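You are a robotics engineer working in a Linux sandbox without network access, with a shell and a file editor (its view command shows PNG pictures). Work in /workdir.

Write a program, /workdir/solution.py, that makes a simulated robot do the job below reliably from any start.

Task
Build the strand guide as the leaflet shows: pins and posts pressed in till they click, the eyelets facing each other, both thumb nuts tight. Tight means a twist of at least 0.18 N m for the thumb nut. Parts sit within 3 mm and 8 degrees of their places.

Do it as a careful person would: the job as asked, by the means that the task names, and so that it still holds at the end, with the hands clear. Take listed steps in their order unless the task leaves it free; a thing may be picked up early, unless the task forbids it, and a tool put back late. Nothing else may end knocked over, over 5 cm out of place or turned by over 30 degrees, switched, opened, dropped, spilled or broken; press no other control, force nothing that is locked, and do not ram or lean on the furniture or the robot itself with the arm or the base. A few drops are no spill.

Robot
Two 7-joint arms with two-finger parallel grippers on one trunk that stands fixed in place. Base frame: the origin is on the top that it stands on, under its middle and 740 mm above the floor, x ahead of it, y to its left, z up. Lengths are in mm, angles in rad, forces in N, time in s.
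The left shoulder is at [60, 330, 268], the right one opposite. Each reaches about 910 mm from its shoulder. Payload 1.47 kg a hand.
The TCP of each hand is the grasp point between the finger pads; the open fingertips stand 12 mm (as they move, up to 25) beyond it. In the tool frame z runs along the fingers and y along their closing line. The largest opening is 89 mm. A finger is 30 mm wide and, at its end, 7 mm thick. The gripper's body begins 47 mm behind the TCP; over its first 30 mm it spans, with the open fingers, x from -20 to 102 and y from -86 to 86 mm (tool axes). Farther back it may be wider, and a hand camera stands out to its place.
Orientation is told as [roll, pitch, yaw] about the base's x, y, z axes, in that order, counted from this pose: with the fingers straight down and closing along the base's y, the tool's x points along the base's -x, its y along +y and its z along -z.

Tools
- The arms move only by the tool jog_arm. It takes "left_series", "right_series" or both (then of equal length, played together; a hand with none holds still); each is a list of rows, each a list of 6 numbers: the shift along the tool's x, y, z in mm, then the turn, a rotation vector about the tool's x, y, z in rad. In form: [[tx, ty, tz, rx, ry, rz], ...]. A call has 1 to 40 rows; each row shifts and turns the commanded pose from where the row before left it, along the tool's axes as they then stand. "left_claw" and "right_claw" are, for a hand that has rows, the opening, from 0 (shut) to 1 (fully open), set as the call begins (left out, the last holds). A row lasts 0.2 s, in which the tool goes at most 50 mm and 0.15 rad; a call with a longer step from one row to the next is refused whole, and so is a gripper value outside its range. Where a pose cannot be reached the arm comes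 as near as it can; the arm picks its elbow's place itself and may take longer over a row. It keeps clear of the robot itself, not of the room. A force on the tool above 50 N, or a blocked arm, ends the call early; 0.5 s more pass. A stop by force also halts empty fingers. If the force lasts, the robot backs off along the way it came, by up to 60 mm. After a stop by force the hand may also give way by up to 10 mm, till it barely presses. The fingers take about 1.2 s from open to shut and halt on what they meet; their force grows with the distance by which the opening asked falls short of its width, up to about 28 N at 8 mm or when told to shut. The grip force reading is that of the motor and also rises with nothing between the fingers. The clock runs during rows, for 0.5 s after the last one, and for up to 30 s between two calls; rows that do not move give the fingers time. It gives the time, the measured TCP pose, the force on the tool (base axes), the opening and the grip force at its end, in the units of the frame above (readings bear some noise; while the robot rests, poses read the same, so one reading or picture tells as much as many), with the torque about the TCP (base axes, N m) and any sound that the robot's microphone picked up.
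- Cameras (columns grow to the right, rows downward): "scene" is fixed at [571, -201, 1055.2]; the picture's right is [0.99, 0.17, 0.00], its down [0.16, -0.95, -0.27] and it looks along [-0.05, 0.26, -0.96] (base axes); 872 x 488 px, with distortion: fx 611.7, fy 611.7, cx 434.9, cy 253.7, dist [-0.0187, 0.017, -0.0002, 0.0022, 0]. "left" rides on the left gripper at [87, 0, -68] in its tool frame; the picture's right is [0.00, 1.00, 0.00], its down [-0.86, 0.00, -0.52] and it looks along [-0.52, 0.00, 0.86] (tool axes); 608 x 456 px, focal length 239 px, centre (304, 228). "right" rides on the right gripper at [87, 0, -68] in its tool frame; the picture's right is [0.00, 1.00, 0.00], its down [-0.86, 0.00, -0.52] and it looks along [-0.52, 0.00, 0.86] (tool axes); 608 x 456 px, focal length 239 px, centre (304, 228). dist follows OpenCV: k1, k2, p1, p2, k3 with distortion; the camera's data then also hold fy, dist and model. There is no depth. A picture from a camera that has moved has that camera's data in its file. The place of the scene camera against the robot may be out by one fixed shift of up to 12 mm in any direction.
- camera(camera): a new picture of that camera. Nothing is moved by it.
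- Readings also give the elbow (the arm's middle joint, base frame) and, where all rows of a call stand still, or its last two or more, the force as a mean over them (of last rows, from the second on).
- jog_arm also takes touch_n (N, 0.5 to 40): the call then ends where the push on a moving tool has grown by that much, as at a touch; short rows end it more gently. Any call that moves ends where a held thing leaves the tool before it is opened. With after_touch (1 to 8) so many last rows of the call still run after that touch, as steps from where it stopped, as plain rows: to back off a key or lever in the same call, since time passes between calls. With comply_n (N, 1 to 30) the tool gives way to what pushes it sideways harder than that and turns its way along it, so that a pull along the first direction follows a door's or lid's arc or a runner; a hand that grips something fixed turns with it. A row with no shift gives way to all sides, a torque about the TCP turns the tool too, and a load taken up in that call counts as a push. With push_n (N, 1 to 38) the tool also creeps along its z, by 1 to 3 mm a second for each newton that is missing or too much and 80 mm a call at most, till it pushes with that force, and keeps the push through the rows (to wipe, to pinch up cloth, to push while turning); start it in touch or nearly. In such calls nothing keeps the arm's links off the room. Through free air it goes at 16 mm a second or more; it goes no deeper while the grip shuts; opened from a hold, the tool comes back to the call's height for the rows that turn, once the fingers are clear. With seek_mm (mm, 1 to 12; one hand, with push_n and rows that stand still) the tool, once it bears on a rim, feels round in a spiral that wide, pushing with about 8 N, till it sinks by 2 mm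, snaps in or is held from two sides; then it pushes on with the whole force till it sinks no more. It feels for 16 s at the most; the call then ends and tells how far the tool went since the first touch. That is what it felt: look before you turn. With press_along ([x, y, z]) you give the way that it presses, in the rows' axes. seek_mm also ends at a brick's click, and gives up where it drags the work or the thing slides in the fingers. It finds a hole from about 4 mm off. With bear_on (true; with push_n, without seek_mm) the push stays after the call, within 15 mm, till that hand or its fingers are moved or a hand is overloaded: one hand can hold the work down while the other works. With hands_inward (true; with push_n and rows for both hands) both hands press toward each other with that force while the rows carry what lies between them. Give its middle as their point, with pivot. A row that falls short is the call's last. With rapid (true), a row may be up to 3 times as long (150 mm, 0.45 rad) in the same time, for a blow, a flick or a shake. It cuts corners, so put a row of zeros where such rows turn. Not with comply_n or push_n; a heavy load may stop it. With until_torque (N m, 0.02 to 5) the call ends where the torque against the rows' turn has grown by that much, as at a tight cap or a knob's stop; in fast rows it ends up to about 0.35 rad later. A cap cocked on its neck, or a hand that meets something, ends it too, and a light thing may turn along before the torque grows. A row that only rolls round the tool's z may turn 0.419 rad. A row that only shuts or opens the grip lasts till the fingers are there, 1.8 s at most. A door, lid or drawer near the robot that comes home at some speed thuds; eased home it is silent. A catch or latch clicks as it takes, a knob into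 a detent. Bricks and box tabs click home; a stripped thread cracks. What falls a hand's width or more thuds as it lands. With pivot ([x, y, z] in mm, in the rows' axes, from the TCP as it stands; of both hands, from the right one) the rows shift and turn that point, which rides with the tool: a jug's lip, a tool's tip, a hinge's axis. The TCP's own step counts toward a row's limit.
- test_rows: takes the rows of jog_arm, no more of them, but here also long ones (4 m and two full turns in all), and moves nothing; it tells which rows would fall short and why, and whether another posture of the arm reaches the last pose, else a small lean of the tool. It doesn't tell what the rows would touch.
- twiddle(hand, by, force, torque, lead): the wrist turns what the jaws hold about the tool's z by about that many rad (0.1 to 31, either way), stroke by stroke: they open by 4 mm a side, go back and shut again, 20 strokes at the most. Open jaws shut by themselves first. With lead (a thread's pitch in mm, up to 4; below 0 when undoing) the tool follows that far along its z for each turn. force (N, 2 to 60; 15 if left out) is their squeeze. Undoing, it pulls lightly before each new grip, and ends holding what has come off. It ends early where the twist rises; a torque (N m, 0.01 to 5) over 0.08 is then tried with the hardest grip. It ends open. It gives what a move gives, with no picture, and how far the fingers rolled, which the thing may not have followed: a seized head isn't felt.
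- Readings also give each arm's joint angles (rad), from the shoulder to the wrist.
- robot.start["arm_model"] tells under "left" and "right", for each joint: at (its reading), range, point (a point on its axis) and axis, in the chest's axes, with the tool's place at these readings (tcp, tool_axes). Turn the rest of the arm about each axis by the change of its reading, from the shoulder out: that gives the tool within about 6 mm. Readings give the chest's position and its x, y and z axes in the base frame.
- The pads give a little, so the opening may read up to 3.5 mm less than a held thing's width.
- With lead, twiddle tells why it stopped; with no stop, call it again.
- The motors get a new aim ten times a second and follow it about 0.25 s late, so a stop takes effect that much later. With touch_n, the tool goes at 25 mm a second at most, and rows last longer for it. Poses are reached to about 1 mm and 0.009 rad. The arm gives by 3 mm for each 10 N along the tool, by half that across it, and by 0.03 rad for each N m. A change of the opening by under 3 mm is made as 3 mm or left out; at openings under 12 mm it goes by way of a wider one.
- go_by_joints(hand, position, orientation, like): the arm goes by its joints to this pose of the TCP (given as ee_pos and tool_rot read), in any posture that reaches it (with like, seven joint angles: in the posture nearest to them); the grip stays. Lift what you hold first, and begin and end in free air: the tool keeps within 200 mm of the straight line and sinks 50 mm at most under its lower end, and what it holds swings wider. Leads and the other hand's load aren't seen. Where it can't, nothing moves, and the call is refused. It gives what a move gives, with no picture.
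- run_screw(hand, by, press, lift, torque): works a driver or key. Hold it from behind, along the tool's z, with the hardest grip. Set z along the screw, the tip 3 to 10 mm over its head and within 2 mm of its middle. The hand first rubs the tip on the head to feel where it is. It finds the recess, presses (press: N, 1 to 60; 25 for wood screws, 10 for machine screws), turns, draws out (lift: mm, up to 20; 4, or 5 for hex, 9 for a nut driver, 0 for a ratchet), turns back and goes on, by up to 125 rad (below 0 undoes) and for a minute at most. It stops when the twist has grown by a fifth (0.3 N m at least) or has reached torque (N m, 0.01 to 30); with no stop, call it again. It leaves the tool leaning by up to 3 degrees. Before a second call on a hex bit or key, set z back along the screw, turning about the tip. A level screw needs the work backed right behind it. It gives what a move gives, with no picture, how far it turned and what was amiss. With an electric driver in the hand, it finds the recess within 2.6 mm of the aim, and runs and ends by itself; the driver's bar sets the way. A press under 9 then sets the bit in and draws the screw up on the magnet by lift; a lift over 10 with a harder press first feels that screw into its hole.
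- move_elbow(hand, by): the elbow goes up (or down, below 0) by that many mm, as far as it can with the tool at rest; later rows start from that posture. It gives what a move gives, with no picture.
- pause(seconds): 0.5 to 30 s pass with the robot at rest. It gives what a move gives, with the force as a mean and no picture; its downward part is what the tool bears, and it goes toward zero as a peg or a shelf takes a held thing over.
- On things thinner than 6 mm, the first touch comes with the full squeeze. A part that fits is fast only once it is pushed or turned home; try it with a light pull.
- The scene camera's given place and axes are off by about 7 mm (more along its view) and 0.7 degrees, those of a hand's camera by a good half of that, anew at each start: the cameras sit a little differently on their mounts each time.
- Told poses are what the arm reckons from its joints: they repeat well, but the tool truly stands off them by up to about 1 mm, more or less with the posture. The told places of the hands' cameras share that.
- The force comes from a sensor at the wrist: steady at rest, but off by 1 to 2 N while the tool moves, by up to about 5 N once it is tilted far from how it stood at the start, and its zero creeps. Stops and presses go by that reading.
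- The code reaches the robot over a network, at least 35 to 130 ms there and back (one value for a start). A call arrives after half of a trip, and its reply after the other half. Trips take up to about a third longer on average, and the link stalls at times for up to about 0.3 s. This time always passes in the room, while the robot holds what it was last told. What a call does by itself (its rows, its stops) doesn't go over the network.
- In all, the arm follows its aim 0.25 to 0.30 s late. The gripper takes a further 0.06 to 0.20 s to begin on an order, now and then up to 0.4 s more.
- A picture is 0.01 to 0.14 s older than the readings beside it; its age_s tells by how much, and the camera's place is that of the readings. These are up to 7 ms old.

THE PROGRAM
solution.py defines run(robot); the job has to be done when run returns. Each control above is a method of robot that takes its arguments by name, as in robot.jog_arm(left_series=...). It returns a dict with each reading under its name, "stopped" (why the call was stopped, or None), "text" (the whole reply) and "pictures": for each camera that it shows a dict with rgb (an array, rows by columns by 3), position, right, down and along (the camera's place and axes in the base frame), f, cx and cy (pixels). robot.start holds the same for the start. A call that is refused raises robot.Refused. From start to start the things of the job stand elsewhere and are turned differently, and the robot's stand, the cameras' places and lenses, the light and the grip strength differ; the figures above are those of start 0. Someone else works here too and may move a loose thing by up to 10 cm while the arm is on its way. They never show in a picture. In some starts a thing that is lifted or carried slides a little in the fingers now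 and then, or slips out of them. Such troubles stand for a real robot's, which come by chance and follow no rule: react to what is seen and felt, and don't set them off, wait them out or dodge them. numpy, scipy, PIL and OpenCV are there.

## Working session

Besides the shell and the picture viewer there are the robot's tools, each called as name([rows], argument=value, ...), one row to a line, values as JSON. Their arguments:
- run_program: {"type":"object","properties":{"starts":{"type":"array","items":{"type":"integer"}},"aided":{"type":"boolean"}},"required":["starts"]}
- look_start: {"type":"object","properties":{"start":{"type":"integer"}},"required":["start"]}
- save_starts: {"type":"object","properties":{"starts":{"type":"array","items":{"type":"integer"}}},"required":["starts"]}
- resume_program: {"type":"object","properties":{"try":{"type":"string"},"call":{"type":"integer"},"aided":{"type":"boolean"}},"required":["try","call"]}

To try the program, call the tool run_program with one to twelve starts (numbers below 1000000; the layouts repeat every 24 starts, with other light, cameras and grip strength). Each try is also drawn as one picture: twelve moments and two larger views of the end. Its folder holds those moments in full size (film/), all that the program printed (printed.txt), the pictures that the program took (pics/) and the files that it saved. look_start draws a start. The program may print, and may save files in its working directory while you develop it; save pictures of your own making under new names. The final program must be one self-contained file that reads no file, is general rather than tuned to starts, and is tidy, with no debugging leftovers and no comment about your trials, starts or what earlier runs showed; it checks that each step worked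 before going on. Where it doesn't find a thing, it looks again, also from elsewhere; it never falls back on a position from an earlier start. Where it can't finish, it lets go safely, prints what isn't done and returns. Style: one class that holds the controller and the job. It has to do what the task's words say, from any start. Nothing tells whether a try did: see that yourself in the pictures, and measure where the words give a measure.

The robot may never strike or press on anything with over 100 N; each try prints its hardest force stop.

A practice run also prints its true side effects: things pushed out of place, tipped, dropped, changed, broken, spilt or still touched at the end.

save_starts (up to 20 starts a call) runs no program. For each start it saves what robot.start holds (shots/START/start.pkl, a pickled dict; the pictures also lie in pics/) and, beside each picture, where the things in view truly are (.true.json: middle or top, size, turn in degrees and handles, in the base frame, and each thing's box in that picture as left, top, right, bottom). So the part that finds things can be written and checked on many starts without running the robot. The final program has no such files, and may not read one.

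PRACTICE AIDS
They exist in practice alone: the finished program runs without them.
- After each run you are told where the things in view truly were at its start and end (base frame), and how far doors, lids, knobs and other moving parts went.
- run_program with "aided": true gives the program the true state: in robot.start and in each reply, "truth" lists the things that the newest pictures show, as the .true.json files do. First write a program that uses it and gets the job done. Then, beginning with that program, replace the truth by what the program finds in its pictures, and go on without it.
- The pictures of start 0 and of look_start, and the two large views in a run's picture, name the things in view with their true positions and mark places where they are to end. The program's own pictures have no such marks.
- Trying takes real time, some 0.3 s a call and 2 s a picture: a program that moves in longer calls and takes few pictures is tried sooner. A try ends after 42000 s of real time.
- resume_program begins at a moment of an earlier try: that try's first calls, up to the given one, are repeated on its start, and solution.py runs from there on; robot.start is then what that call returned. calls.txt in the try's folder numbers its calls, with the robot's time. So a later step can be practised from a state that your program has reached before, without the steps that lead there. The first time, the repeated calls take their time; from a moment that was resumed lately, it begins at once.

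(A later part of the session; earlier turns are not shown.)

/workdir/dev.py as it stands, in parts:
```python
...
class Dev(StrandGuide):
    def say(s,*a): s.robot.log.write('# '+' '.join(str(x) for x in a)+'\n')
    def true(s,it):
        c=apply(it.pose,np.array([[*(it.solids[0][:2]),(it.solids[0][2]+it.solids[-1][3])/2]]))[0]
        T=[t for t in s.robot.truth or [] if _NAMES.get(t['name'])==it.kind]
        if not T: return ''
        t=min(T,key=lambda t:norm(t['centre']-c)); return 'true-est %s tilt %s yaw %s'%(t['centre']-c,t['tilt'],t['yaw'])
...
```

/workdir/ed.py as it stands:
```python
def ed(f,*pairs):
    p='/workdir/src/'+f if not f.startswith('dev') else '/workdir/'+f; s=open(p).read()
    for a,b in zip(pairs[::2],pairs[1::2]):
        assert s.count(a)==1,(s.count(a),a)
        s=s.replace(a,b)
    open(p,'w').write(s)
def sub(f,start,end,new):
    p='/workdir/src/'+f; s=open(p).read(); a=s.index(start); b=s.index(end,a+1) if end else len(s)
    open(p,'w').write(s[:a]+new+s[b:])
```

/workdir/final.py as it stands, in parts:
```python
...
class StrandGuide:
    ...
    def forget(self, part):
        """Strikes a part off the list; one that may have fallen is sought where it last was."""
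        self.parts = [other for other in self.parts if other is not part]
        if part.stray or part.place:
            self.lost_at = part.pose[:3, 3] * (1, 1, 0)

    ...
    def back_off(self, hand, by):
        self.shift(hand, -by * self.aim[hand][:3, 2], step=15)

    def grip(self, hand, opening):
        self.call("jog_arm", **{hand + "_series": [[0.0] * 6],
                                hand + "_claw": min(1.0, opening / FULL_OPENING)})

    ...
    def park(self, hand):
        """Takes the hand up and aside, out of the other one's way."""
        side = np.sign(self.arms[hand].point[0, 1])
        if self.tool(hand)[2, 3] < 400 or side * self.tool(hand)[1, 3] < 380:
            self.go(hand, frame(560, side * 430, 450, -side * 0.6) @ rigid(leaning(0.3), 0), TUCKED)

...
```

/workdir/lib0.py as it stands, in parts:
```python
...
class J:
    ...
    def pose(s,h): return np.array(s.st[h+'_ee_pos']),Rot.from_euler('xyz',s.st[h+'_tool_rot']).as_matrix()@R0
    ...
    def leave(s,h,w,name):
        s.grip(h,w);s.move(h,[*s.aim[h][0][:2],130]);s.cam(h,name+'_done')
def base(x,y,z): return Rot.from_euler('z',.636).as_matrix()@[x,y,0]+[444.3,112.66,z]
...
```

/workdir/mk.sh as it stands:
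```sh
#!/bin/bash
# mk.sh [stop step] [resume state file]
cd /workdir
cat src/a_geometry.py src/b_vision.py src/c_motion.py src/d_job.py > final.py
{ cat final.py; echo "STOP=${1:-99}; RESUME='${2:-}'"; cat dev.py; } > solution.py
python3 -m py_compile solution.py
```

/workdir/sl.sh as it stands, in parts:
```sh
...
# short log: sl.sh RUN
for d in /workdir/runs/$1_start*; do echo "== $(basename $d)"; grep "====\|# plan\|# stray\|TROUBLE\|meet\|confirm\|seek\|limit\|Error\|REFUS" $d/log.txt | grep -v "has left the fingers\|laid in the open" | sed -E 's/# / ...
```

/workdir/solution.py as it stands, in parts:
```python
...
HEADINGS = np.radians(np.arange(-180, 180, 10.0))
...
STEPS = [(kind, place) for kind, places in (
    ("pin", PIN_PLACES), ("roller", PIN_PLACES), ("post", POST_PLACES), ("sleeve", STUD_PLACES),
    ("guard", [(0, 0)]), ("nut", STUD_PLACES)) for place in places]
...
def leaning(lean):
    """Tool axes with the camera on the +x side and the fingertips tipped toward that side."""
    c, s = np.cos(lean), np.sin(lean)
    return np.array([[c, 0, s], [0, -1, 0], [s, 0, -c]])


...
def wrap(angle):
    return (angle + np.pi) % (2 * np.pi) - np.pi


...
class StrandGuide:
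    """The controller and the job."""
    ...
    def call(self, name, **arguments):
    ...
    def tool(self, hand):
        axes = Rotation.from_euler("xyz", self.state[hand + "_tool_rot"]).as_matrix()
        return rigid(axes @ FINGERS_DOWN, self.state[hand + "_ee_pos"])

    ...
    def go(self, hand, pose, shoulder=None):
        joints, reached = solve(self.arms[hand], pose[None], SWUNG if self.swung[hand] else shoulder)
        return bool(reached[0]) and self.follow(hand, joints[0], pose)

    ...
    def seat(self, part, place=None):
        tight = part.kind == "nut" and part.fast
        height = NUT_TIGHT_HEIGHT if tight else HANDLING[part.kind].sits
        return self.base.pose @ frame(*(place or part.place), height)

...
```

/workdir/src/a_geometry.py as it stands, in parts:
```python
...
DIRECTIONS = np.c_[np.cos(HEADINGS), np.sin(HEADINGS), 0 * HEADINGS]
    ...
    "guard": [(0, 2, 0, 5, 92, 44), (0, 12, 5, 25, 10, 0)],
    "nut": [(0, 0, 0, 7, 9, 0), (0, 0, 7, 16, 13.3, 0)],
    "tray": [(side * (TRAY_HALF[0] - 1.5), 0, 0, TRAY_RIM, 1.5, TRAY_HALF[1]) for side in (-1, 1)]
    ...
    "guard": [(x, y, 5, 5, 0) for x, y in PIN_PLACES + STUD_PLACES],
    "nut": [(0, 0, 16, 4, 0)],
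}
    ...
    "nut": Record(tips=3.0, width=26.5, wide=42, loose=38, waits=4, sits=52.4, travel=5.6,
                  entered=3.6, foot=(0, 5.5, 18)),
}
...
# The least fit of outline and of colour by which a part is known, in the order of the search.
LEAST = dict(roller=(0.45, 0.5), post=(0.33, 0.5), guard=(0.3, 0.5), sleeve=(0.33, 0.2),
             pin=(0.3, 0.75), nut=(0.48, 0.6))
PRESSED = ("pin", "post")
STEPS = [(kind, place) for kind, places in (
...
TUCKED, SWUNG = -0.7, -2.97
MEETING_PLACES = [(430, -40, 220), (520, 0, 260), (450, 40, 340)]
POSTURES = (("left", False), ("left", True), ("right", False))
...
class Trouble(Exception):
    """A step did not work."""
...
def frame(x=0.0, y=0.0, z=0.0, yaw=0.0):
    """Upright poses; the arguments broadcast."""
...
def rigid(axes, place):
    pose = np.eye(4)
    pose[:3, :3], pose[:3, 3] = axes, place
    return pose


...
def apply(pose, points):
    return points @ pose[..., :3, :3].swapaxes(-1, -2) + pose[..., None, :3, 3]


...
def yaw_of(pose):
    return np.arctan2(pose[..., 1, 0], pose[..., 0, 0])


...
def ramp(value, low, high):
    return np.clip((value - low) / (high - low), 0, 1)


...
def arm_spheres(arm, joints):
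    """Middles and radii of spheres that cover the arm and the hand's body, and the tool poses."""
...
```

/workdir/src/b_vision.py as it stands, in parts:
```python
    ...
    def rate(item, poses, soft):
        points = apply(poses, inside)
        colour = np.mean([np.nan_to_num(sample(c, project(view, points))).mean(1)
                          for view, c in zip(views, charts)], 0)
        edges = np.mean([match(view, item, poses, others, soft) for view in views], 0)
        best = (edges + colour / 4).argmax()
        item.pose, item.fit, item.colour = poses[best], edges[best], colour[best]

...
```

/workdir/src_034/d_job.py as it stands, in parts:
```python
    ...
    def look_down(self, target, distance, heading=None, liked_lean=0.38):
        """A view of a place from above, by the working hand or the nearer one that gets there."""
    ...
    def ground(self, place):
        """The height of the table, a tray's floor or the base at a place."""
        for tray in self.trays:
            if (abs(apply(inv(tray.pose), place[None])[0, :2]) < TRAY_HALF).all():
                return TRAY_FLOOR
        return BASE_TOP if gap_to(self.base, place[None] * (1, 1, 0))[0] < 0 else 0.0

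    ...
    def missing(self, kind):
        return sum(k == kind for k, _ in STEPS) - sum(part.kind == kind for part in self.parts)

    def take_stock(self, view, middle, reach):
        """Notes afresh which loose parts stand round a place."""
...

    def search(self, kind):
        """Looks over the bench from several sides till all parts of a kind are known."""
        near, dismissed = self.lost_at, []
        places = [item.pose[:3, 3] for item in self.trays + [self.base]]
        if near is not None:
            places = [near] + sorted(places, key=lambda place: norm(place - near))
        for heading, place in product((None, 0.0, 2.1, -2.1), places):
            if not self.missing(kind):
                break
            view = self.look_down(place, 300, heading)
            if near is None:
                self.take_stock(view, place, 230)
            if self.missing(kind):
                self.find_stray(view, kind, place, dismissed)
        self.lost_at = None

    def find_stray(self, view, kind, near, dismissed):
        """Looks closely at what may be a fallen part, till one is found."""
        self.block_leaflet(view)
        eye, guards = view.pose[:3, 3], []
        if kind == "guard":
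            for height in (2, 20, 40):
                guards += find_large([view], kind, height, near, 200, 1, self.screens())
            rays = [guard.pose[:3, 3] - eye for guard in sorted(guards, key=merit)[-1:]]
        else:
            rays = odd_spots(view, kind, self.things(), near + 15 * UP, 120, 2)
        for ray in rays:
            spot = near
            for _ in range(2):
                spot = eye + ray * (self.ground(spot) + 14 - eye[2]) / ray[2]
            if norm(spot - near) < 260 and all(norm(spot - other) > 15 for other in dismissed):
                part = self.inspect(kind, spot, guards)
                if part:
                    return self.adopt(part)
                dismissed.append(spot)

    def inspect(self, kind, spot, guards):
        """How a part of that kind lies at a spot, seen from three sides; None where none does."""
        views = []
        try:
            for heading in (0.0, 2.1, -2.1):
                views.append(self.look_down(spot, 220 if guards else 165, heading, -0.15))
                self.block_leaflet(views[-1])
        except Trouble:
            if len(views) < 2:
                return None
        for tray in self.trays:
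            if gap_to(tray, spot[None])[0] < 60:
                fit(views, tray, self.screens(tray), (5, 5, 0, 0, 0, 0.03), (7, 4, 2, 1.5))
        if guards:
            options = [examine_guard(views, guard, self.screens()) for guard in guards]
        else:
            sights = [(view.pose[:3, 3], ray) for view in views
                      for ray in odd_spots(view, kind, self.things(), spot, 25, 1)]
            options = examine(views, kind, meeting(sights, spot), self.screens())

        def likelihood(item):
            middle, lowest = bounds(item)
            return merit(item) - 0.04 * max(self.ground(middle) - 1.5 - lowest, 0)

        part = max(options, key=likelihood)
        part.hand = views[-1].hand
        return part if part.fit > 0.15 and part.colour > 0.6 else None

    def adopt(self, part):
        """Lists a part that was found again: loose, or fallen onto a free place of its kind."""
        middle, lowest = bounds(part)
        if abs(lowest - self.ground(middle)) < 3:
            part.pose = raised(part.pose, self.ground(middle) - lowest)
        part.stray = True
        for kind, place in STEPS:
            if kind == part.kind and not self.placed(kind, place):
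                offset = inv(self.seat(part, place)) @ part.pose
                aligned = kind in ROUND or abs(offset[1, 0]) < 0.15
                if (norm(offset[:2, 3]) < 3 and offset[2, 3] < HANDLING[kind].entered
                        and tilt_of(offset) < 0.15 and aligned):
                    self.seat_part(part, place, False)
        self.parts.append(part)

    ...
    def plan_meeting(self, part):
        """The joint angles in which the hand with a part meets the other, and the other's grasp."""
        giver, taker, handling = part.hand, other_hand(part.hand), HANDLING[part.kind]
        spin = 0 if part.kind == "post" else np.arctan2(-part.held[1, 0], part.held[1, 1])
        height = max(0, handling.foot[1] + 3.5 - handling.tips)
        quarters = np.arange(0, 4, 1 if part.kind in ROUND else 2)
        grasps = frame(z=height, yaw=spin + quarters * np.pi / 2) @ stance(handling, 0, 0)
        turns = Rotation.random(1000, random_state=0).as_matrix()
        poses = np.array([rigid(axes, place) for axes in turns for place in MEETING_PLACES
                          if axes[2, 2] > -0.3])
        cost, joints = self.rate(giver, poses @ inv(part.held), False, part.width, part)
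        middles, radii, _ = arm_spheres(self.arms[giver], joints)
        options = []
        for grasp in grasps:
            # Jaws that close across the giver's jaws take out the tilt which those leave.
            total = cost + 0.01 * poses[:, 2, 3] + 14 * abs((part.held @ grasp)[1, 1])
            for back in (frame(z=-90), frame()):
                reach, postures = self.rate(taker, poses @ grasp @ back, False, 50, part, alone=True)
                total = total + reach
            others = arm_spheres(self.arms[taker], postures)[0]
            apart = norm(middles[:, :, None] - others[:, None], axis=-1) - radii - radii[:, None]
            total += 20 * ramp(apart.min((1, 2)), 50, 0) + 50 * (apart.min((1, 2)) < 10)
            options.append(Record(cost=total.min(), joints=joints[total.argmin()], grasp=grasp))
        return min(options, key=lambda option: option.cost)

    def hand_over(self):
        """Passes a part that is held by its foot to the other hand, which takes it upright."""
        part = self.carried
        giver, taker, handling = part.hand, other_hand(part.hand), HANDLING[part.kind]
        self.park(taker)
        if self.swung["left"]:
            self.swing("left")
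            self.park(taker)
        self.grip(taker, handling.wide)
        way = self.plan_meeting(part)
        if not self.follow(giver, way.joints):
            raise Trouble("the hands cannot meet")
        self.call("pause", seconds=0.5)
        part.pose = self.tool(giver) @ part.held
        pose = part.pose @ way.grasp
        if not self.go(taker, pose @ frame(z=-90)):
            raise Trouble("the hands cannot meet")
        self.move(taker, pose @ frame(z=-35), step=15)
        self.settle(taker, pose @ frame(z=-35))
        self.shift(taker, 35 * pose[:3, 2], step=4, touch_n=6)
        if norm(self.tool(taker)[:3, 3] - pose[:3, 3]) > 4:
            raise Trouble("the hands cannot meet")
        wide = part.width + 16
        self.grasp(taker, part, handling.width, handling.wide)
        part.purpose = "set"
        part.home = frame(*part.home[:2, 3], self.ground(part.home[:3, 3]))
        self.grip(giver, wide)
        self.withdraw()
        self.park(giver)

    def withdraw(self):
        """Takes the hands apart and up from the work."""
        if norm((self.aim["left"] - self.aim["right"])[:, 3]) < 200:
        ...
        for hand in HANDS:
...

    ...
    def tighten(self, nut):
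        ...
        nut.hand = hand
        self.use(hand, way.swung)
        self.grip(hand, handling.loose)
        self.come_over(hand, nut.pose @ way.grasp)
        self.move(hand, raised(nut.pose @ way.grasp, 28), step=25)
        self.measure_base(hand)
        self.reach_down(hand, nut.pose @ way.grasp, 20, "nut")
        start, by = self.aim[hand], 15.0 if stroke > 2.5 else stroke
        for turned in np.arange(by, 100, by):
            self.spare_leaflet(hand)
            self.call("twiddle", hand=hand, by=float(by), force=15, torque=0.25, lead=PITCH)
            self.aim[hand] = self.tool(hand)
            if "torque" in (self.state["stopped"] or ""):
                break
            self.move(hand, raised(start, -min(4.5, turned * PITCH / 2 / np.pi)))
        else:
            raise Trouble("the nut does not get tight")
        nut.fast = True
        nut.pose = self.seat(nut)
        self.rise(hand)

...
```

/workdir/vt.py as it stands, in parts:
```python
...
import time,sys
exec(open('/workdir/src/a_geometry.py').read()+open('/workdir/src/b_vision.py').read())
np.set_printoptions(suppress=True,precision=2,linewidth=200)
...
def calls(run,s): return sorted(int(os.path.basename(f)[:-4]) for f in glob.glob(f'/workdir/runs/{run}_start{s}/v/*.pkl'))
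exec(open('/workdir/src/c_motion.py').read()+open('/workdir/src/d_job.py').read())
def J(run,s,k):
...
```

```bash
cd /workdir; python3 - <<'E'
from ed import *
ed('a_geometry.py','"nut": [(0, 0, 0, 7, 9, 0), (0, 0, 7, 16, 13.3, 0)]','"nut": [(0, 0, 0, 5, 7.6, 0), (0, 0, 5, 16, 13.3, 0)]',
'"nut": [(0, 0, 16, 4, 0)],','"nut": [(0, 0, 16, 4, 0), (0, 0, 0, 4, 0)],',
'foot=(0, 5.5, 18)','foot=(0, 4, 16)',
'sleeve=(0.33, 0.2)','sleeve=(0.33, 0.5)',
'''PRESSED = ("pin", "post")''','''LEAST_WHEN_FALLEN = dict(roller=(0.15, 0.6), post=(0.4, 0.6), guard=(0.15, 0.6),
                         sleeve=(0.3, 0.45), pin=(0.15, 0.6), nut=(0.2, 0.6))
PRESSED = ("pin", "post")''',
'''MEETING_PLACES = [(430, -40, 220), (520, 0, 260), (450, 40, 340)]''','''# Where the hands may meet: low beside the base, in its frame, or in the open before the robot.
LOW_MEETINGS = np.array([(-70, -70, 160), (0, -90, 190)])
HIGH_MEETINGS = np.array([(430, -30, 230), (450, 40, 340)])''')
sub('d_job.py','        turns = Rotation.random(1000','    def hand_over','''        turns = Rotation.random(1000, random_state=0).as_matrix()
        places = np.vstack([apply(self.base.pose, LOW_MEETINGS), HIGH_MEETINGS])
        poses = np.array([rigid(axes, place) for axes in turns for place in places
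                          if axes[2, 2] > -0.3])
        offers = poses @ inv(part.held)
        cost, joints = self.rate(giver, offers, False, part.width, part)
        cost += 0.025 * poses[:, 2, 3]
        cost += sum(20 * np.cos((yaw_of(offers) - yaw) / 2) ** 8 for _, yaw in self.tried)
        fair = np.argsort(cost)[:600]
        poses, offers, cost, joints = (a[fair] for a in (poses, offers, cost, joints))
        cost += self.rate(giver, offers @ frame(z=-70), False, part.width, part)[0]
        middles, radii, _ = arm_spheres(self.arms[giver], joints)
        options = []
        for grasp in grasps:
            # Jaws that close across the giver's jaws take out the tilt which those leave.
            total = cost + 14 * abs((part.held @ grasp)[1, 1])
            for back in (frame(z=-90), frame()):
                reach, postures = self.rate(taker, poses @ grasp @ back, False, 50, part, alone=True)
                total = total + reach
            others = arm_spheres(self.arms[taker], postures)[0]
            apart = norm(middles[:, :, None] - others[:, None], axis=-1) - radii - radii[:, None]
            total += 20 * ramp(apart.min((1, 2)), 50, 0) + 50 * (apart.min((1, 2)) < 10)
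            best = total.argmin()
            options.append(Record(cost=total[best], joints=joints[best], offer=offers[best],
                                  grasp=grasp))
        return min(options, key=lambda option: option.cost)

''')
ed('d_job.py','''        way = self.plan_meeting(part)
''','''        way = self.plan_meeting(part)
        self.tried.append((giver, yaw_of(way.offer)))
''',
'''        self.grip(giver, wide)
        self.withdraw()
        self.park(giver)''','''        self.grip(giver, wide)
        self.back_off(giver, 70)
        self.back_off(taker, 25)
        self.park(giver)''',
'''        return part if part.fit > 0.15 and part.colour > 0.6 else None''','''        least_fit, least_colour = LEAST_WHEN_FALLEN[kind]
        return part if part.fit > least_fit and part.colour > least_colour else None''',
'if abs(lowest - self.ground(middle)) < 3:','if abs(lowest - self.ground(middle)) < 3 + 2 * (abs(part.pose[2, 2]) > 0.99):',
'''        for turned in np.arange(by, 100, by):''','''        for turned in np.arange(by, 65, by):''',
'''        else:
            raise Trouble("the nut does not get tight")''','''        else:
            self.forget(nut)
            raise Trouble("the nut does not get tight")''')
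sub('d_job.py','    def search(self, kind):','    def find_stray','''    def search(self, kind):
        """Looks over the bench from several sides till all parts of a kind are known."""
        near, dismissed = self.lost_at, []
        places, farther = [item.pose[:3, 3] for item in self.trays + [self.base]], []
        if near is not None:
            places = [near] + sorted(places, key=lambda place: norm(place - near))
            farther = [(None, place) for place in near + 220 * DIRECTIONS[::6]]
        for heading, place in list(product((None, 0.0, 2.1, -2.1), places)) + farther:
            if not self.missing(kind):
                break
            with suppress(Trouble):
                view = self.look_down(place, 300, heading)
                if near is None:
                    self.take_stock(view, place, 230)
                if self.missing(kind):
                    self.find_stray(view, kind, place, dismissed)
        if not self.missing(kind):
            self.lost_at = None

''')
E
grep -n "lost_at" src/*.py
```

```text
src/c_motion.py:19:        self.lost_at = None
src/c_motion.py:58:            self.lost_at = part.pose[:3, 3] * (1, 1, 0)
src/d_job.py:171:        near, dismissed = self.lost_at, []
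src/d_job.py:186:            self.lost_at = None
```

```bash
cd /workdir; cat > tmp/dropper.py <<'E'

def put(s,place):
    part=s.carried; k=STEPS.index((part.kind,place)); done=s.__dict__.setdefault('drops',[])
    if done.count(k)<DROPS.count(k):
        done.append(k); h=part.hand; rng=np.random.default_rng(int(s.base.pose[0,3])*100+k+1000*len(done))
        s.say('held',part.kind,s.true(part))
        a=s.trays[0 if (s.trays[0].pose[1,3]>s.trays[1].pose[1,3])==(k>9) else 1].pose[:3,3]; b=s.seat(part,place)[:3,3]; w=a+(b-a)*max(0,rng.uniform(-.3,1))+rng.uniform(-30,30,3)
        lean=rng.uniform(0.0,0.6) if part.kind!='guard' else np.arcsin(s.aim[h][2,0])+rng.uniform(-.1,.1)
        poses=frame(*w[:2],130,HEADINGS)@rigid(leaning(lean),0)
        c,_=s.rate(h,poses,s.swung[h],30,part); c=c+(5*abs(wrap(HEADINGS-yaw_of(s.aim[h]))) if part.kind=='guard' else rng.uniform(0,2,len(c)))
        s.go(h,poses[c.argmin()]); s.say('dropping',part.kind)
        s.call('jog_arm',**{h+'_series':[[2,2,0,0,0,0]]*4,h+'_claw':1.0})
    if k in ENDS:
        s.robot.camera(camera='scene'); s.carried.pose=s.tool(part.hand)@part.held; s.say('held',part.kind,s.true(part))
        raise RuntimeError('dev end')
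    StrandGuide.put(s,place)
Dev.put=put
_insist=Dev.insist
def insist(s,kind,place):
    if STEPS.index((kind,place)) in SKIP: return
    _insist(s,kind,place)
Dev.insist=insist
ATTEMPTS=24
E
cat > mkd.sh <<'E'
#!/bin/bash
# mkd.sh stop drops skip ends [resume]
cd /workdir; ./mk.sh $1 $5; { echo "DROPS=$2; SKIP=$3; ENDS=$4"; cat tmp/dropper.py; } >> solution.py; python3 -m py_compile solution.py
E
./mkd.sh 99 "[15]*7" "range(15)" "[15]"
```

```text
(no output)
```

run_program(starts=[2,7,10], aided=true)

```text
start 2: the program ran to its end; ended at 1253 s after 719 calls; force stops 0; side effects: sg nut0 is still touched; picture: runs/037_start2/film.png
truly, at the start (base frame, mm): strand guide base middle [455.0, 130.0, 29.0], turned 57.0 degrees; grooved roller middle [247.0, -273.0, 11.0], turned 38.0 degrees; grooved roller middle [310.0, -223.0, 11.0], turned 38.0 degrees; grooved roller middle [373.0, -173.0, 11.0], turned 38.0 degrees; grooved roller middle [232.0, -189.0, 11.0], turned 38.0 degrees; grooved roller middle [295.0, -139.0, 11.0], turned 38.0 degrees; spacer sleeve middle [758.0, 187.0, 15.0], turned 40.0 degrees; spacer sleeve middle [806.0, 228.0, 15.0], turned 40.0 degrees; roller guard middle [683.0, 324.0, 33.0], turned 40.0 degrees; axle pin middle [129.0, -156.0, 25.0], turned 38.0 degrees; axle pin middle [169.0, -125.0, 25.0], turned 38.0 degrees; axle pin middle [208.0, -94.0, 25.0], turned 38.0 degrees; axle pin middle [247.0, -63.0, 25.0], turned 38.0 degrees; axle pin middle [286.0, -32.0, 25.0], turned 38.0 degrees; eyelet post middle [713.0, 235.0, 22.0], turned 40.0 degrees; thumb nut middle [703.0, 154.0, 12.0], turned 40.0 degrees
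truly, at the end (base frame, mm): strand guide base middle [455.0, 130.0, 29.0], turned 57.0 degrees; grooved roller middle [247.0, -273.0, 11.0], turned 38.0 degrees; grooved roller middle [373.0, -173.0, 11.0], turned 38.0 degrees; grooved roller middle [232.0, -189.0, 11.0], turned 38.0 degrees; grooved roller middle [295.0, -139.0, 11.0], turned 38.0 degrees; spacer sleeve middle [758.0, 187.0, 15.0], turned 40.0 degrees; spacer sleeve middle [807.0, 228.0, 15.0], turned 40.0 degrees; roller guard middle [680.0, 329.0, 33.0], turned 40.0 degrees; axle pin middle [129.0, -156.0, 25.0], turned 38.0 degrees; axle pin middle [169.0, -125.0, 25.0], turned 38.0 degrees; axle pin middle [208.0, -94.0, 25.0], turned 38.0 degrees; axle pin middle [247.0, -63.0, 25.0], turned 38.0 degrees; axle pin middle [286.0, -32.0, 25.0], turned 38.0 degrees; eyelet post middle [714.0, 234.0, 22.0], turned 33.0 degrees; thumb nut middle [523.0, 50.0, 181.0], turned 144.0 degrees; eyelet post middle [768.0, 280.0, 22.0], turned 40.0 degrees
Setback: the nut is not where it was.
Setback: the nut has left the fingers.
Setback: the nut has left the fingers.
Setback: the fingers met something beside the nut.
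Setback: the fingers met something beside the nut.
Setback: the nut has left the fingers.
Setback: the nut has left the fingers.
Setback: the nut has left the fingers.
Setback: the nut has left the fingers.
Setback: the fingers met something beside the nut.
Setback: the fingers met something beside the nut.
Setback: the fingers met something beside the nut.
Setback: the fingers met something beside the nut.
Setback: the fingers met something beside the nut.
Setback: the fingers met something beside the nut.
Setback: the fingers met something beside the nut.
Setback: the fingers met something beside the nut.
Setback: the fingers met something beside the nut.
Setback: the nut has left the fingers.
Setback: the fingers met something beside the nut.
e "solution.py", line 1770, in build
    self.insist(*steps[0])
    ~~~~~~~~~~~^^^^^^^^^^^
  File "solution.py", line 1884, in insist
    _insist(s,kind,place)
    ~~~~~~~^^^^^^^^^^^^^^
  File "solution.py", line 1851, in insist
    StrandGuide.insist(s,kind,place)
    ~~~~~~~~~~~~~~~~~~^^^^^^^^^^^^^^
  File "solution.py", line 1760, in insist
    return self.install(kind, place)
           ~~~~~~~~~~~~^^^^^^^^^^^^^
  File "solution.py", line 1742, in install
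    self.put(place)
    ~~~~~~~~^^^^^^^
  File "solution.py", line 1878, in put
    raise RuntimeError('dev end')
RuntimeError: dev end

t=1253 calls=719

start 7: the program ran to its end; ended at 767 s after 444 calls; force stops 0; side effects: sg nut0 is still touched; picture: runs/037_start7/film.png
truly, at the start (base frame, mm): strand guide base middle [430.0, 141.0, 29.0], turned 46.0 degrees; grooved roller middle [250.0, -268.0, 11.0], turned 31.0 degrees; grooved roller middle [319.0, -227.0, 11.0], turned 31.0 degrees; grooved roller middle [387.0, -186.0, 11.0], turned 31.0 degrees; grooved roller middle [246.0, -183.0, 11.0], turned 31.0 degrees; grooved roller middle [314.0, -142.0, 11.0], turned 31.0 degrees; spacer sleeve middle [769.0, 167.0, 15.0], turned 40.0 degrees; spacer sleeve middle [818.0, 209.0, 15.0], turned 40.0 degrees; roller guard middle [695.0, 305.0, 33.0], turned 40.0 degrees; axle pin middle [148.0, -136.0, 25.0], turned 31.0 degrees; axle pin middle [191.0, -111.0, 25.0], turned 31.0 degrees; axle pin middle [234.0, -85.0, 25.0], turned 31.0 degrees; axle pin middle [277.0, -59.0, 25.0], turned 31.0 degrees; axle pin middle [320.0, -34.0, 25.0], turned 31.0 degrees; eyelet post middle [724.0, 215.0, 22.0], turned 40.0 degrees; thumb nut middle [714.0, 134.0, 12.0], turned 40.0 degrees
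truly, at the end (base frame, mm): strand guide base middle [430.0, 141.0, 29.0], turned 46.0 degrees; grooved roller middle [319.0, -227.0, 11.0], turned 31.0 degrees; grooved roller middle [387.0, -186.0, 11.0], turned 31.0 degrees; grooved roller middle [246.0, -183.0, 11.0], turned 31.0 degrees; grooved roller middle [314.0, -142.0, 11.0], turned 31.0 degrees; spacer sleeve middle [769.0, 167.0, 15.0], turned 40.0 degrees; spacer sleeve middle [818.0, 210.0, 15.0], turned 39.0 degrees; roller guard middle [692.0, 308.0, 33.0], turned 36.0 degrees; axle pin middle [148.0, -136.0, 25.0], turned 31.0 degrees; axle pin middle [191.0, -111.0, 25.0], turned 31.0 degrees; axle pin middle [234.0, -85.0, 25.0], turned 31.0 degrees; axle pin middle [277.0, -59.0, 25.0], turned 31.0 degrees; axle pin middle [320.0, -34.0, 25.0], turned 31.0 degrees; eyelet post middle [724.0, 216.0, 22.0], turned 37.0 degrees; thumb nut middle [457.0, 24.0, 174.0], turned -83.0 degrees; eyelet post middle [778.0, 260.0, 22.0], turned 40.0 degrees
Setback: the nut has left the fingers.
Setback: the nut has left the fingers.
Setback: the nut had to be laid in the open first.
Setback: the nut has left the fingers.
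Setback: the nut has left the fingers.
Setback: the nut has left the fingers.
Setback: the nut has left the fingers.
Setback: the nut has left the fingers.
e "solution.py", line 1770, in build
    self.insist(*steps[0])
    ~~~~~~~~~~~^^^^^^^^^^^
  File "solution.py", line 1884, in insist
    _insist(s,kind,place)
    ~~~~~~~^^^^^^^^^^^^^^
  File "solution.py", line 1851, in insist
    StrandGuide.insist(s,kind,place)
    ~~~~~~~~~~~~~~~~~~^^^^^^^^^^^^^^
  File "solution.py", line 1760, in insist
    return self.install(kind, place)
           ~~~~~~~~~~~~^^^^^^^^^^^^^
  File "solution.py", line 1742, in install
    self.put(place)
    ~~~~~~~~^^^^^^^
  File "solution.py", line 1878, in put
    raise RuntimeError('dev end')
RuntimeError: dev end

t=766 calls=444

start 10: the program ran to its end; ended at 1994 s after 1113 calls; force stops 0; side effects: sg nut0 on the floor; sg nut1 is still touched; picture: runs/037_start10/film.png
truly, at the start (base frame, mm): strand guide base middle [359.0, 108.0, 29.0], turned 42.0 degrees; grooved roller middle [210.0, -267.0, 11.0], turned 41.0 degrees; grooved roller middle [270.0, -214.0, 11.0], turned 41.0 degrees; grooved roller middle [330.0, -161.0, 11.0], turned 41.0 degrees; grooved roller middle [191.0, -184.0, 11.0], turned 41.0 degrees; grooved roller middle [251.0, -131.0, 11.0], turned 41.0 degrees; spacer sleeve middle [689.0, 195.0, 15.0], turned 48.0 degrees; spacer sleeve middle [732.0, 242.0, 15.0], turned 48.0 degrees; roller guard middle [596.0, 321.0, 33.0], turned 48.0 degrees; axle pin middle [86.0, -156.0, 25.0], turned 41.0 degrees; axle pin middle [124.0, -123.0, 25.0], turned 41.0 degrees; axle pin middle [161.0, -90.0, 25.0], turned 41.0 degrees; axle pin middle [199.0, -57.0, 25.0],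 turned 41.0 degrees; axle pin middle [236.0, -24.0, 25.0], turned 41.0 degrees; eyelet post middle [639.0, 236.0, 22.0], turned 48.0 degrees; thumb nut middle [639.0, 154.0, 12.0], turned 48.0 degrees
truly, at the end (base frame, mm): strand guide base middle [359.0, 108.0, 29.0], turned 42.0 degrees; grooved roller middle [210.0, -267.0, 11.0], turned 41.0 degrees; grooved roller middle [270.0, -214.0, 11.0], turned 41.0 degrees; grooved roller middle [330.0, -161.0, 11.0], turned 41.0 degrees; grooved roller middle [191.0, -184.0, 11.0], turned 41.0 degrees; grooved roller middle [251.0, -131.0, 11.0], turned 41.0 degrees; spacer sleeve middle [689.0, 195.0, 15.0], turned 48.0 degrees; spacer sleeve middle [732.0, 242.0, 15.0], turned 48.0 degrees; roller guard middle [551.0, 80.0, 19.0], turned 50.0 degrees; axle pin middle [86.0, -156.0, 25.0], turned 41.0 degrees; axle pin middle [124.0, -123.0, 25.0], turned 41.0 degrees; axle pin middle [161.0, -90.0, 25.0], turned 41.0 degrees; axle pin middle [199.0, -57.0, 25.0], turned 41.0 degrees; axle pin middle [236.0, -24.0, 25.0], turned 41.0 degrees; eyelet post middle [639.0, 236.0, 22.0], turned 48.0 degrees; eyelet post middle [686.0, 288.0, 22.0], turned 48.0 degrees
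Setback: the nut has left the fingers.
Setback: the fingers missed the nut.
Setback: the nut had to be laid in the open first.
Setback: the nut has left the fingers.
Setback: the nut has left the fingers.
Setback: the nut has left the fingers.
Setback: the nut has left the fingers.
Setback: the nut had to be laid in the open first.
Setback: the nut had to be laid in the open first.
Setback: the fingers missed the nut.
Setback: the fingers missed the nut.
Setback: the fingers missed the nut.
Setback: the nut has left the fingers.
Setback: the nut has left the fingers.
e "solution.py", line 1770, in build
    self.insist(*steps[0])
    ~~~~~~~~~~~^^^^^^^^^^^
  File "solution.py", line 1884, in insist
    _insist(s,kind,place)
    ~~~~~~~^^^^^^^^^^^^^^
  File "solution.py", line 1851, in insist
    StrandGuide.insist(s,kind,place)
    ~~~~~~~~~~~~~~~~~~^^^^^^^^^^^^^^
  File "solution.py", line 1760, in insist
    return self.install(kind, place)
           ~~~~~~~~~~~~^^^^^^^^^^^^^
  File "solution.py", line 1742, in install
    self.put(place)
    ~~~~~~~~^^^^^^^
  File "solution.py", line 1878, in put
    raise RuntimeError('dev end')
RuntimeError: dev end

t=1994 calls=1113
```

```bash
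cd /workdir; for s in 2 7 10; do echo == $s; grep "^# stray\|^# plan\|TROUBLE\|^# meet\|^# held\|dropping" runs/037_start$s/log.txt | grep -v "has left\|dropping" | sed -E 's/# //; s/stray nut //; s/TROUBLE the/!!/; s/ yaw [-0-9.]+//; s/plan nut\([^)]*\)/plan/; s/meet cost ([0-9]+).*/meet\1/; s/ head [-0-9]+//; s/fingers met something beside the nut/MET/; s/ +/ /g; s/held nut true-est/held/' | tr '\n' ';' | sed 's/;\[/\n[/g' | uniq | cut -c1-220; echo; done
```

```text
== 2
plan left False cost 3.3 lean 0.26 set;!! nut is not where it was;plan left False cost 4.7 lean -0.20 set;held [ 0.1 -0.5 0. ] tilt 0
[611.1 232.8 18. ] tilt 43 fit 0.57 col 0.93 true tilt 42 err (-2.5 -1.0 2.8);plan left False cost 18.3 lean -0.03 set;held [ 0.9 0.4 -0.2] tilt 42
[725.9 285.6 18. ] tilt 180 fit 0.50 col 0.93 true tilt 180 err (-1.4 0.3 0.4);plan left True cost 29.6 lean 0.70 pass;!! MET
[727.9 286.6 18. ] tilt 180 fit 0.53 col 0.92 true tilt 180 err (-1.2 0.5 0.8);plan left True cost 36.6 lean 0.70 pass;!! MET
[728.6 288.7 18. ] tilt 180 fit 0.51 col 0.92 true tilt 180 err (-1.2 0.3 0.9);plan left True cost 40.8 lean 0.70 pass;meet17;held [ 298.2 326.6 -215.5] tilt 180
[426. 4.6 32. ] None None None
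[293.6 128.5 14. ] tilt 89 fit 0.39 col 0.93 true tilt 90 err (-1.7 -0.3 -0.1);plan left False cost 24.8 lean -0.01 pass;meet6;held [-187.6 107.5 -148.4] tilt 90
[596.2 259.5 18. ] tilt 129 fit 0.41 col 0.98 true tilt 131 err (0.4 1.1 -0.7);plan left False cost 16.1 lean 0.69 pass;meet6;held [ 119.5 236. -147.3] tilt 131
[429.3 7.2 32. ] None None None
[456.9 130.4 32. ] tilt 43 fit 0.56 col 0.91 true tilt 42 err (0.5 0.7 3.0);plan left False cost 6.1 lean -0.24 set;held [ 0.9 0.4 -0.3] tilt 42
[713.2 273.6 18. ] tilt 0 fit 0.63 col 0.91 true tilt 0 err (-0.3 0.2 0.5);plan left False cost 57.3 lean 0.26 set;!! MET
[717.6 275.9 18. ] tilt 0 fit 0.62 col 0.91 true tilt 0 err (-1.3 0.3 0.5);plan left False cost 65.0 lean 0.26 set;!! MET
[718. 276.5 18. ] tilt 0 fit 0.62 col 0.90 true tilt 0 err (-1.2 0.1 0.5);plan left False cost 78.7 lean 0.26 set;!! MET
[717.4 275.7 18. ] tilt 0 fit 0.64 col 0.91 true tilt 0 err (-1.3 0.3 0.4);plan left False cost 86.4 lean 0.26 set;!! MET
[718.1 276.8 18. ] tilt 0 fit 0.63 col 0.91 true tilt 0 err (-1.2 0.3 0.5);plan left False cost 96.9 lean 0.26 set;!! MET
[717.4 277.1 18. ] tilt 0 fit 0.63 col 0.91 true tilt 0 err (-1.1 0.3 0.4);plan left False cost 107.7 lean 0.26 set;!! MET
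[718.9 277.3 18. ] tilt 0 fit 0.63 col 0.92 true tilt 0 err (-1.3 0.1 0.5);plan left False cost 117.8 lean 0.26 set;!! MET
[717.8 277.1 18. ] tilt 0 fit 0.63 col 0.92 true tilt 0 err (-1.3 0.3 0.5);plan left False cost 126.0 lean 0.26 set;!! MET
[714.8 275.6 18. ] tilt 0 fit 0.62 col 0.91 true tilt 0 err (-1.2 0.2 0.5);plan left False cost 138.2 lean 0.26 set;!! MET
[718. 277. 18.] tilt 0 fit 0.62 col 0.90 true tilt 0 err (-1.2 0.1 0.6);plan left True cost 148.1 lean 0.00 set;held [0.2 0.5 0. ] tilt 0
[726.3 279.7 18. ] tilt 33 fit 0.52 col 0.84 true tilt 148 err (-0.1 -0.6 -1.4);plan left True cost 57.5 lean -0.31 set;!! MET
[724.5 279.4 18. ] tilt 151 fit 0.50 col 0.90 true tilt 148 err (-0.2 -0.6 -0.7);plan left True cost 30.4 lean 0.67 pass;meet25;held [ 0.2 0.1 -0.8] tilt 107;

== 7
plan left True cost 5.9 lean -0.20 set;held [-0.6 1. 0. ] tilt 0
[576.4 254.1 18. ] tilt 148 fit 0.42 col 0.98 true tilt 150 err (-0.9 -1.8 -1.6);plan left True cost 18.2 lean 0.73 pass;meet27;held [ 145.4 284.8 -211.4] tilt 150
[419.2 26.6 14. ] tilt 89 fit 0.39 col 0.96 true tilt 90 err (0.9 -0.3 0.0);plan left False cost 43.4 lean 0.35 free;!! nut had to be laid in the open first
[452.5 -9.2 14. ] tilt 90 fit 0.42 col 0.99 true tilt 90 err (0.7 -0.2 -0.4);plan right False cost 16.2 lean -0.01 pass;meet6;held [ 19.5 -50.8 -154.4] tilt 90
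[607.8 283.1 18. ] tilt 80 fit 0.45 col 0.90 true tilt 79 err (0.9 -0.2 0.4);plan left True cost 16.9 lean -0.17 pass;meet7;held [ 180. 242.4 -125.6] tilt 79
[554.2 94.8 14. ] tilt 41 fit 0.56 col 1.00 true tilt 42 err (-0.1 -2.1 2.0);plan left False cost 5.5 lean -0.20 set;held [-0.8 0.7 -0. ] tilt 42
[677.9 225.2 18. ] tilt 89 fit 0.30 col 0.87 true tilt 90 err (-1.9 1.0 -0.8);plan left False cost 24.4 lean -0.02 pass;meet6;held [ 237.6 192.2 -145.6] tilt 90
[490.2 239.9 32. ] tilt 0 fit 0.60 col 0.93 true tilt 0 err (0.5 -0.9 -0.3);plan left True cost 4.6 lean 0.00 set;held [-0.6 1.3 0. ] tilt 0
[798.8 203.7 18. ] tilt 91 fit 0.34 col 0.92 true tilt 90 err (1.6 0.6 -3.0);plan left True cost 20.7 lean 0.01 pass;meet5;held [-0.3 0.2 0.5] tilt 65;

== 10
plan left False cost 2.7 lean -0.20 set;held [-1.6 0. 0. ] tilt 0
[658.5 309.2 18. ] tilt 45 fit 0.38 col 0.87 true tilt 43 err (1.3 -0.8 2.6);plan left True cost 47.7 lean -0.35 free;!! fingers missed the nut
[658.3 309.9 18. ] tilt 42 fit 0.39 col 0.86 true tilt 42 err (1.3 -1.0 1.8);plan left True cost 42.2 lean -0.35 free;!! nut had to be laid in the open first
[547.3 82.7 14. ] tilt 43 fit 0.50 col 0.98 true tilt 42 err (0.9 -1.5 2.2);plan left True cost 6.5 lean -0.23 set;held [-0.7 -0.2 -0.3] tilt 42
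[522.7 166.3 14. ] tilt 180 fit 0.48 col 1.00 None None;plan left True cost 18.0 lean 0.17 pass;meet24;held nut 
[416.5 211.7 32. ] None None None
[467.6 154.5 32. ] None None None
[308. 1.8 32. ] None None None
[254.3 63.8 32. ] None None None
[564.5 230.3 18. ] None None None
[ 116.2 -335.2 14. ] None None None;TROUBLE no hand can look at [ 40. -279. 14.]
[ 40.3 -278.8 14. ] None None None
[ 116.4 -319.3 14. ] None None None
[620.5 285.8 18. ] None None None
[575.7 361.1 18. ] None None None
[539.1 314.7 18. ] None None None
[298.4 97.8 32. ] None None None
[ 98. -284.9 14. ] None None None;TROUBLE no hand can look at [ 86. 278. 14.]
[ 86. 278.3 14. ] None None None;plan left True cost 4.2 lean -0.20 set;held [ 878.7 611.9 -738. ] tilt 90
[416.9 187.9 32. ] tilt 0 fit 0.56 col 0.92 None None
[307.6 2.5 32. ] None None None
[292.5 95.1 32. ] None None None
[481.2 159.3 32. ] None None None
[569.5 230. 18. ] None None None;TROUBLE no hand can look at [ 117. -335. 14.]
[ 116.7 -335.1 14. ] None None None;TROUBLE no hand can look at [ 41. -279. 14.]
[ 41.2 -279.1 14. ] None None None
[594.5 381.8 18. ] None None None
[257. 64.7 32. ] None None None;TROUBLE no hand can look at [ 116. -319. 14.]
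[ 116.4 -319.1 14. ] None None None
[637.1 305.7 18. ] None None None
[447.2 148.8 32. ] None None None
[539.8 283.4 18. ] None None None
[417.4 215.1 32. ] None None None;TROUBLE no hand can look at [ 97. -284. 14.]
[ 97.3 -284.2 14. ] None None None
[261.9 84.8 32. ] None None None
[375.3 47.3 32. ] None None None
[510.7 272.9 18. ] None None None;plan left True cost 2.1 lean 0.00 set;held [1231.8 721.5 -752. ] tilt 90
[647.4 303.5 18. ] tilt 94 fit 0.31 col 0.81 None None
[485.2 160.1 32. ] None None None
[568.2 228.8 18. ] None None None
[306.8 2.9 32. ] None None None
[293.7 96.6 32. ] None None None;TROUBLE no hand can look at [ 117. -320. 14.]
[ 116.6 -319.7 14. ] None None None;TROUBLE no hand can look at [ 41. -278. 14.]
[ 40.7 -278.3 14. ] None None None
[576.9 337.3 18. ] tilt 46 fit 0.20 col 0.71 None None;plan left True cost 72.6 lean -0.00 free;!! nut had to be laid in the open first
[511. 52.5 14. ] None None None
[529.4 26.9 14. ] None None None
[306.7 2.6 32. ] None None None
[293.6 95.2 32. ] None None None
[648.2 281.2 18. ] tilt 89 fit 0.35 col 0.84 None None;plan left True cost 110.2 lean 0.35 free;!! nut had to be laid in the open first
[547.3 89.4 14. ] tilt 180 fit 0.21 col 0.83 None None;plan left True cost 18.8 lean 0.17 pass;!! fingers missed the nut
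[546.7 86.2 14. ] tilt 180 fit 0.21 col 0.83 None None;plan left True cost 20.8 lean 0.17 pass;!! fingers missed the nut
[501.5 79.9 14. ] tilt 180 fit 0.22 col 0.71 None None;plan left True cost 24.0 lean 0.17 pass;!! fingers missed the nut
[498.2 80.3 14. ] None None None
[518.7 59.1 14. ] None None None
[344.2 -71.4 14. ] tilt 91 fit 0.36 col 0.99 None None;plan right False cost 30.5 lean 0.02 pass;meet5;held [1290.8 895.2 -892.7] tilt 90
[456.4 215.3 14. ] tilt 180 fit 0.49 col 0.98 None None;plan left False cost 17.6 lean 0.17 pass;meet22;held [1296.7 903.5 -884. ] tilt 90
[435.5 199.9 32. ] tilt 0 fit 0.56 col 0.96 None None;plan left False cost 2.0 lean 0.00 set;held nut ;
```

```bash
cd /workdir; grep -n "meet cost 2[34]" runs/037_start10/log.txt | head -1; awk '/tilt 180 fit 0.48/{f=1} f{print; n++} n>46{exit}' runs/037_start10/log.txt | grep -v "pause\|INSPECT" | cut -c1-190; grep -h -A9 "meet cost 2[57]" runs/037_start[27]/log.txt | grep -v pause | cut -c1-170
```

```text
232:# meet cost 24.2 par 0.0 [0.21, 0.55, -0.0, 1.69, 0.87, 1.76, -0.34]
# stray nut [522.7 166.3  14. ] tilt 180 fit 0.48 col 1.00 None None
# plan nut(526.0 165.2 16.0 180.0° f0.48) left True cost 18.0 lean 0.17 head 180 pass
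180 323s jog_a l {'claw': 0.36} [526.6 173.2 102.4] F[-0.3 -0.6  0.4] w32.0   
181 324s go_by l  [554.3 182.6 205.2] F[ 0.  -0.6  0.4] w32.0 [2.71, -0.07, -2.28, 2.13, -0.58, 0.84, -1.3]  
182 326s go_by l  [537.3 168.6 238.5] F[-0.1 -0.4  0.2] w31.5 [2.8, -0.09, -2.42, 1.94, -0.14, 1.08, -2.7]  
183 327s go_by l  [516.5 164.7 130.3] F[-0.3 -0.2  0.2] w32.0 [2.71, -0.41, -2.31, 1.94, -0.26, 1.1, -2.62]  
185 330s jog_a l  [516.6 164.9  81.1] F[-0.2 -0.4  0.4] w32.0   
186 330s jog_a l  [517.2 164.7  68.5] F[-0.2 -0.5  0.4] w31.5   
187 332s jog_a l  [515.9 166.1  69.6] F[ 0.1 -0.4  0.4] w32.0   
188 332s jog_a l  [517.  164.9  69.3] F[ 0.  -0.6  0.4] w32.0   
189 334s jog_a l {'touch': 8} [517.4 164.6  54.1] F[-0.2 -0.5  0.5] w32.0 [2.68, -0.61, -2.28, 1.98, -0.48, 0.98, -2.48]  
190 335s jog_a l {'touch': 8} [517.7 164.7  38.6] F[-0.4 -0.2  0.5] w31.5 [2.69, -0.64, -2.3, 1.98, -0.51, 0.95, -2.46]  
191 337s jog_a l {'claw': 0.0} [517.7 164.8  38.5] F[-0.1 -0.1  0.6] w15.5   
192 338s jog_a l  [517.3 164.6 130.5] F[ 0.  -0.4 -0.3] w15.5   
193 342s go_by l  [697.5 347.4 528.9] F[-0.1 -0.4  0.1] w15.5 [2.83, -0.31, -2.77, 1.0, -0.08, 1.3, 0.03]  
194 344s go_by l  [595.3 329.4 702.9] F[-0.1 -0.4  0.1] w15.5 [2.63, -0.01, -2.62, 0.99, -0.0, 1.3, 0.0]  
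195 345s go_by l  [443.  303.6 840.2] F[-0.2 -0.3  0.1] w15.5 [2.8, 0.31, -2.89, 0.99, 0.09, 1.31, -0.04]  
196 347s go_by l  [466.8 252.4 818.5] F[ 0.4 -0.2  0.1] w15.5 [2.63, 0.3, -2.61, 1.0, -0.02, 1.29, 0.01]  
197 348s go_by l  [508.1 215.2 778.9] F[-0.1 -0.4 -0.1] w15.5 [2.16, 0.33, -2.22, 1.01, 0.06, 1.29, -0.03]  
198 350s go_by l  [558.4 199.7 725.4] F[-0.1 -0.2  0. ] w15.5 [1.85, 0.3, -1.86, 1.01, 0.0, 1.29, -0.0]  
199 351s go_by l  [608.2 204.9 666.3] F[-0.2 -0.3  0.1] w15.5 [1.45, 0.3, -1.46, 1.0, 0.0, 1.3, 0.0]  
200 352s go_by l  [649.6 226.8 609.5] F[ 0.2 -0.5 -0.1] w15.5 [1.06, 0.29, -1.04, 1.01, -0.02, 1.29, 0.01]  
201 353s go_by l  [678.  258.7 563.2] F[ 0.  -0.4  0. ] w15.5 [0.68, 0.3, -0.66, 1.0, -0.02, 1.3, 0.01]  
202 355s jog_a r {'claw': 0.47} [ 559.9 -430.2  449.7] F[-0.7 -1.1 -0.1] w42.5   
# meet cost 24.2 par 0.0 [0.21, 0.55, -0.0, 1.69, 0.87, 1.76, -0.34]
203 359s go_by l  [443.2  47.  192.3] F[-0.8 -0.5 -0.1] w15.5 [0.2, 0.55, 0.02, 1.69, 0.86, 1.76, -0.33]  
205 363s go_by r  [322.6 -22.8 154.2] F[ 2.6 -4.4 -0.6] w42.5 [1.34, 0.48, 0.01, 2.89, -2.31, 2.03, 0.74]  
207 366s jog_a r  [366.8   5.7 170. ] F[ 2.5 -4.4 -0.4] w42.5   
208 368s jog_a r {'touch': 6} [394.2  23.3 180.6] F[ 2.6 -4.3 -0.7] w42.5   
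209 370s jog_a r {'claw': 0.0} [393.9  23.5 180.6] F[ 1.9 -3.8  0. ] w26.8   
210 371s jog_a l {'claw': 0.36} [443.   47.2 191.9] F[-0.6 -0.4  0.6] w32.0   
211 373s jog_a l  [491.3  90.7 218.8] F[-0.8 -0.5  0.5] w32.0   
212 374s jog_a r  [374.5  10.4 173.2] F[ 2.8 -4.3 -0.4] w26.8   
213 376s go_by l  [560.1 430.7 450.3] F[ 0.3 -0.7  0.7] w32.0 [0.64, 0.02, -0.96, 1.46, 0.26, 1.49, -0.92]  
# held nut 
215 378s go_by r  [377.3  20.4 279.7] F[ 3.7 -3.9 -1.1] w26.8 [1.27, 0.14, -0.12, 2.79, -2.55, 1.87, 0.64]  
216 go_by_joints REFUSED it found no way there; nothing moved
217 381s go_by r  [ 378.5 -115.1  119.7] F[ 2.3 -0.3 -0.3] w26.8 [1.12, 0.15, -0.1, 2.36, -0.88, 1.22, -0.41]  
218 384s go_by r  [409.2 192.1 285.7] F[-0.8 -2.3 -0.9] w26.8 [0.84, 0.15, 0.06, 1.93, 0.76, 0.57, -1.45]  
219 385s go_by r  [399.6 180.5 129.8] F[-0.7 -0.8 -1.2] w26.8 [0.89, 0.4, 0.01, 1.92, 0.77, 0.58, -1.45]  
# dropping nut
# meet cost 25.0 par 0.0 [0.03, 0.42, -0.0, 1.91, 1.13, 1.43, 0.99]
704 go_by_joints REFUSED it found no way there; nothing moved
705 1229s go_by l  [631.3 182.8 297.1] F[ 0.1  0.  -1.4] w15.8 [0.35, 0.36, -0.33, 1.46, 0.56, 1.36, 0.5]  
706 1231s go_by l  [532.7 105.1 186.5] F[ 0.5  0.3 -1.4] w15.8 [0.02, 0.42, 0.01, 1.91, 1.13, 1.44, 0.99]  
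708 1237s go_by r  [504.9 -34.  160.5] F[-1.   0.7  0.2] w42.2 [0.12, 0.6, 0.02, 2.27, 1.96, 1.71, 2.01]  
710 1239s jog_a r  [516.2  18.1 174.8] F[-1.1  0.7  0.1] w42.2   
711 1240s jog_a r  [516.1  17.8 173.8] F[-1.1  0.4  0.2] w42.2   
712 1243s jog_a r {'touch': 6} [522.6  51.1 182.1] F[-1.   0.6  0.4] w42.2   
--
# meet cost 27.9 par 0.0 [0.59, -0.16, -0.0, 2.65, 2.44, 0.82, 0.29]
112 go_by_joints REFUSED it found no way there; nothing moved
113 194s go_by l  [562.1  -2.8 401.8] F[-0.3  0.2 -1.7] w15.5 [0.63, 0.06, -0.32, 1.83, 1.21, 1.05, 0.15]  
114 196s go_by l  [420.5  -7.5 221.2] F[ 0.1 -0.4 -1.4] w15.5 [0.62, -0.16, -0.04, 2.65, 2.42, 0.81, 0.29]  
116 202s go_by r  [ 483.  -139.   225.4] F[0.2 0.6 0.7] w42.0 [-0.12, 0.6, 0.01, 1.82, 1.15, 1.96, 2.1]  
118 204s jog_a r  [459.1 -89.3 227.9] F[0.1 0.2 0.6] w42.0   
119 205s jog_a r  [459.1 -89.9 226.6] F[0.1 0.1 0.6] w42.0   
120 208s jog_a r {'touch': 6} [444.3 -57.9 227.6] F[0.1 0.1 0.4] w42.0   
```

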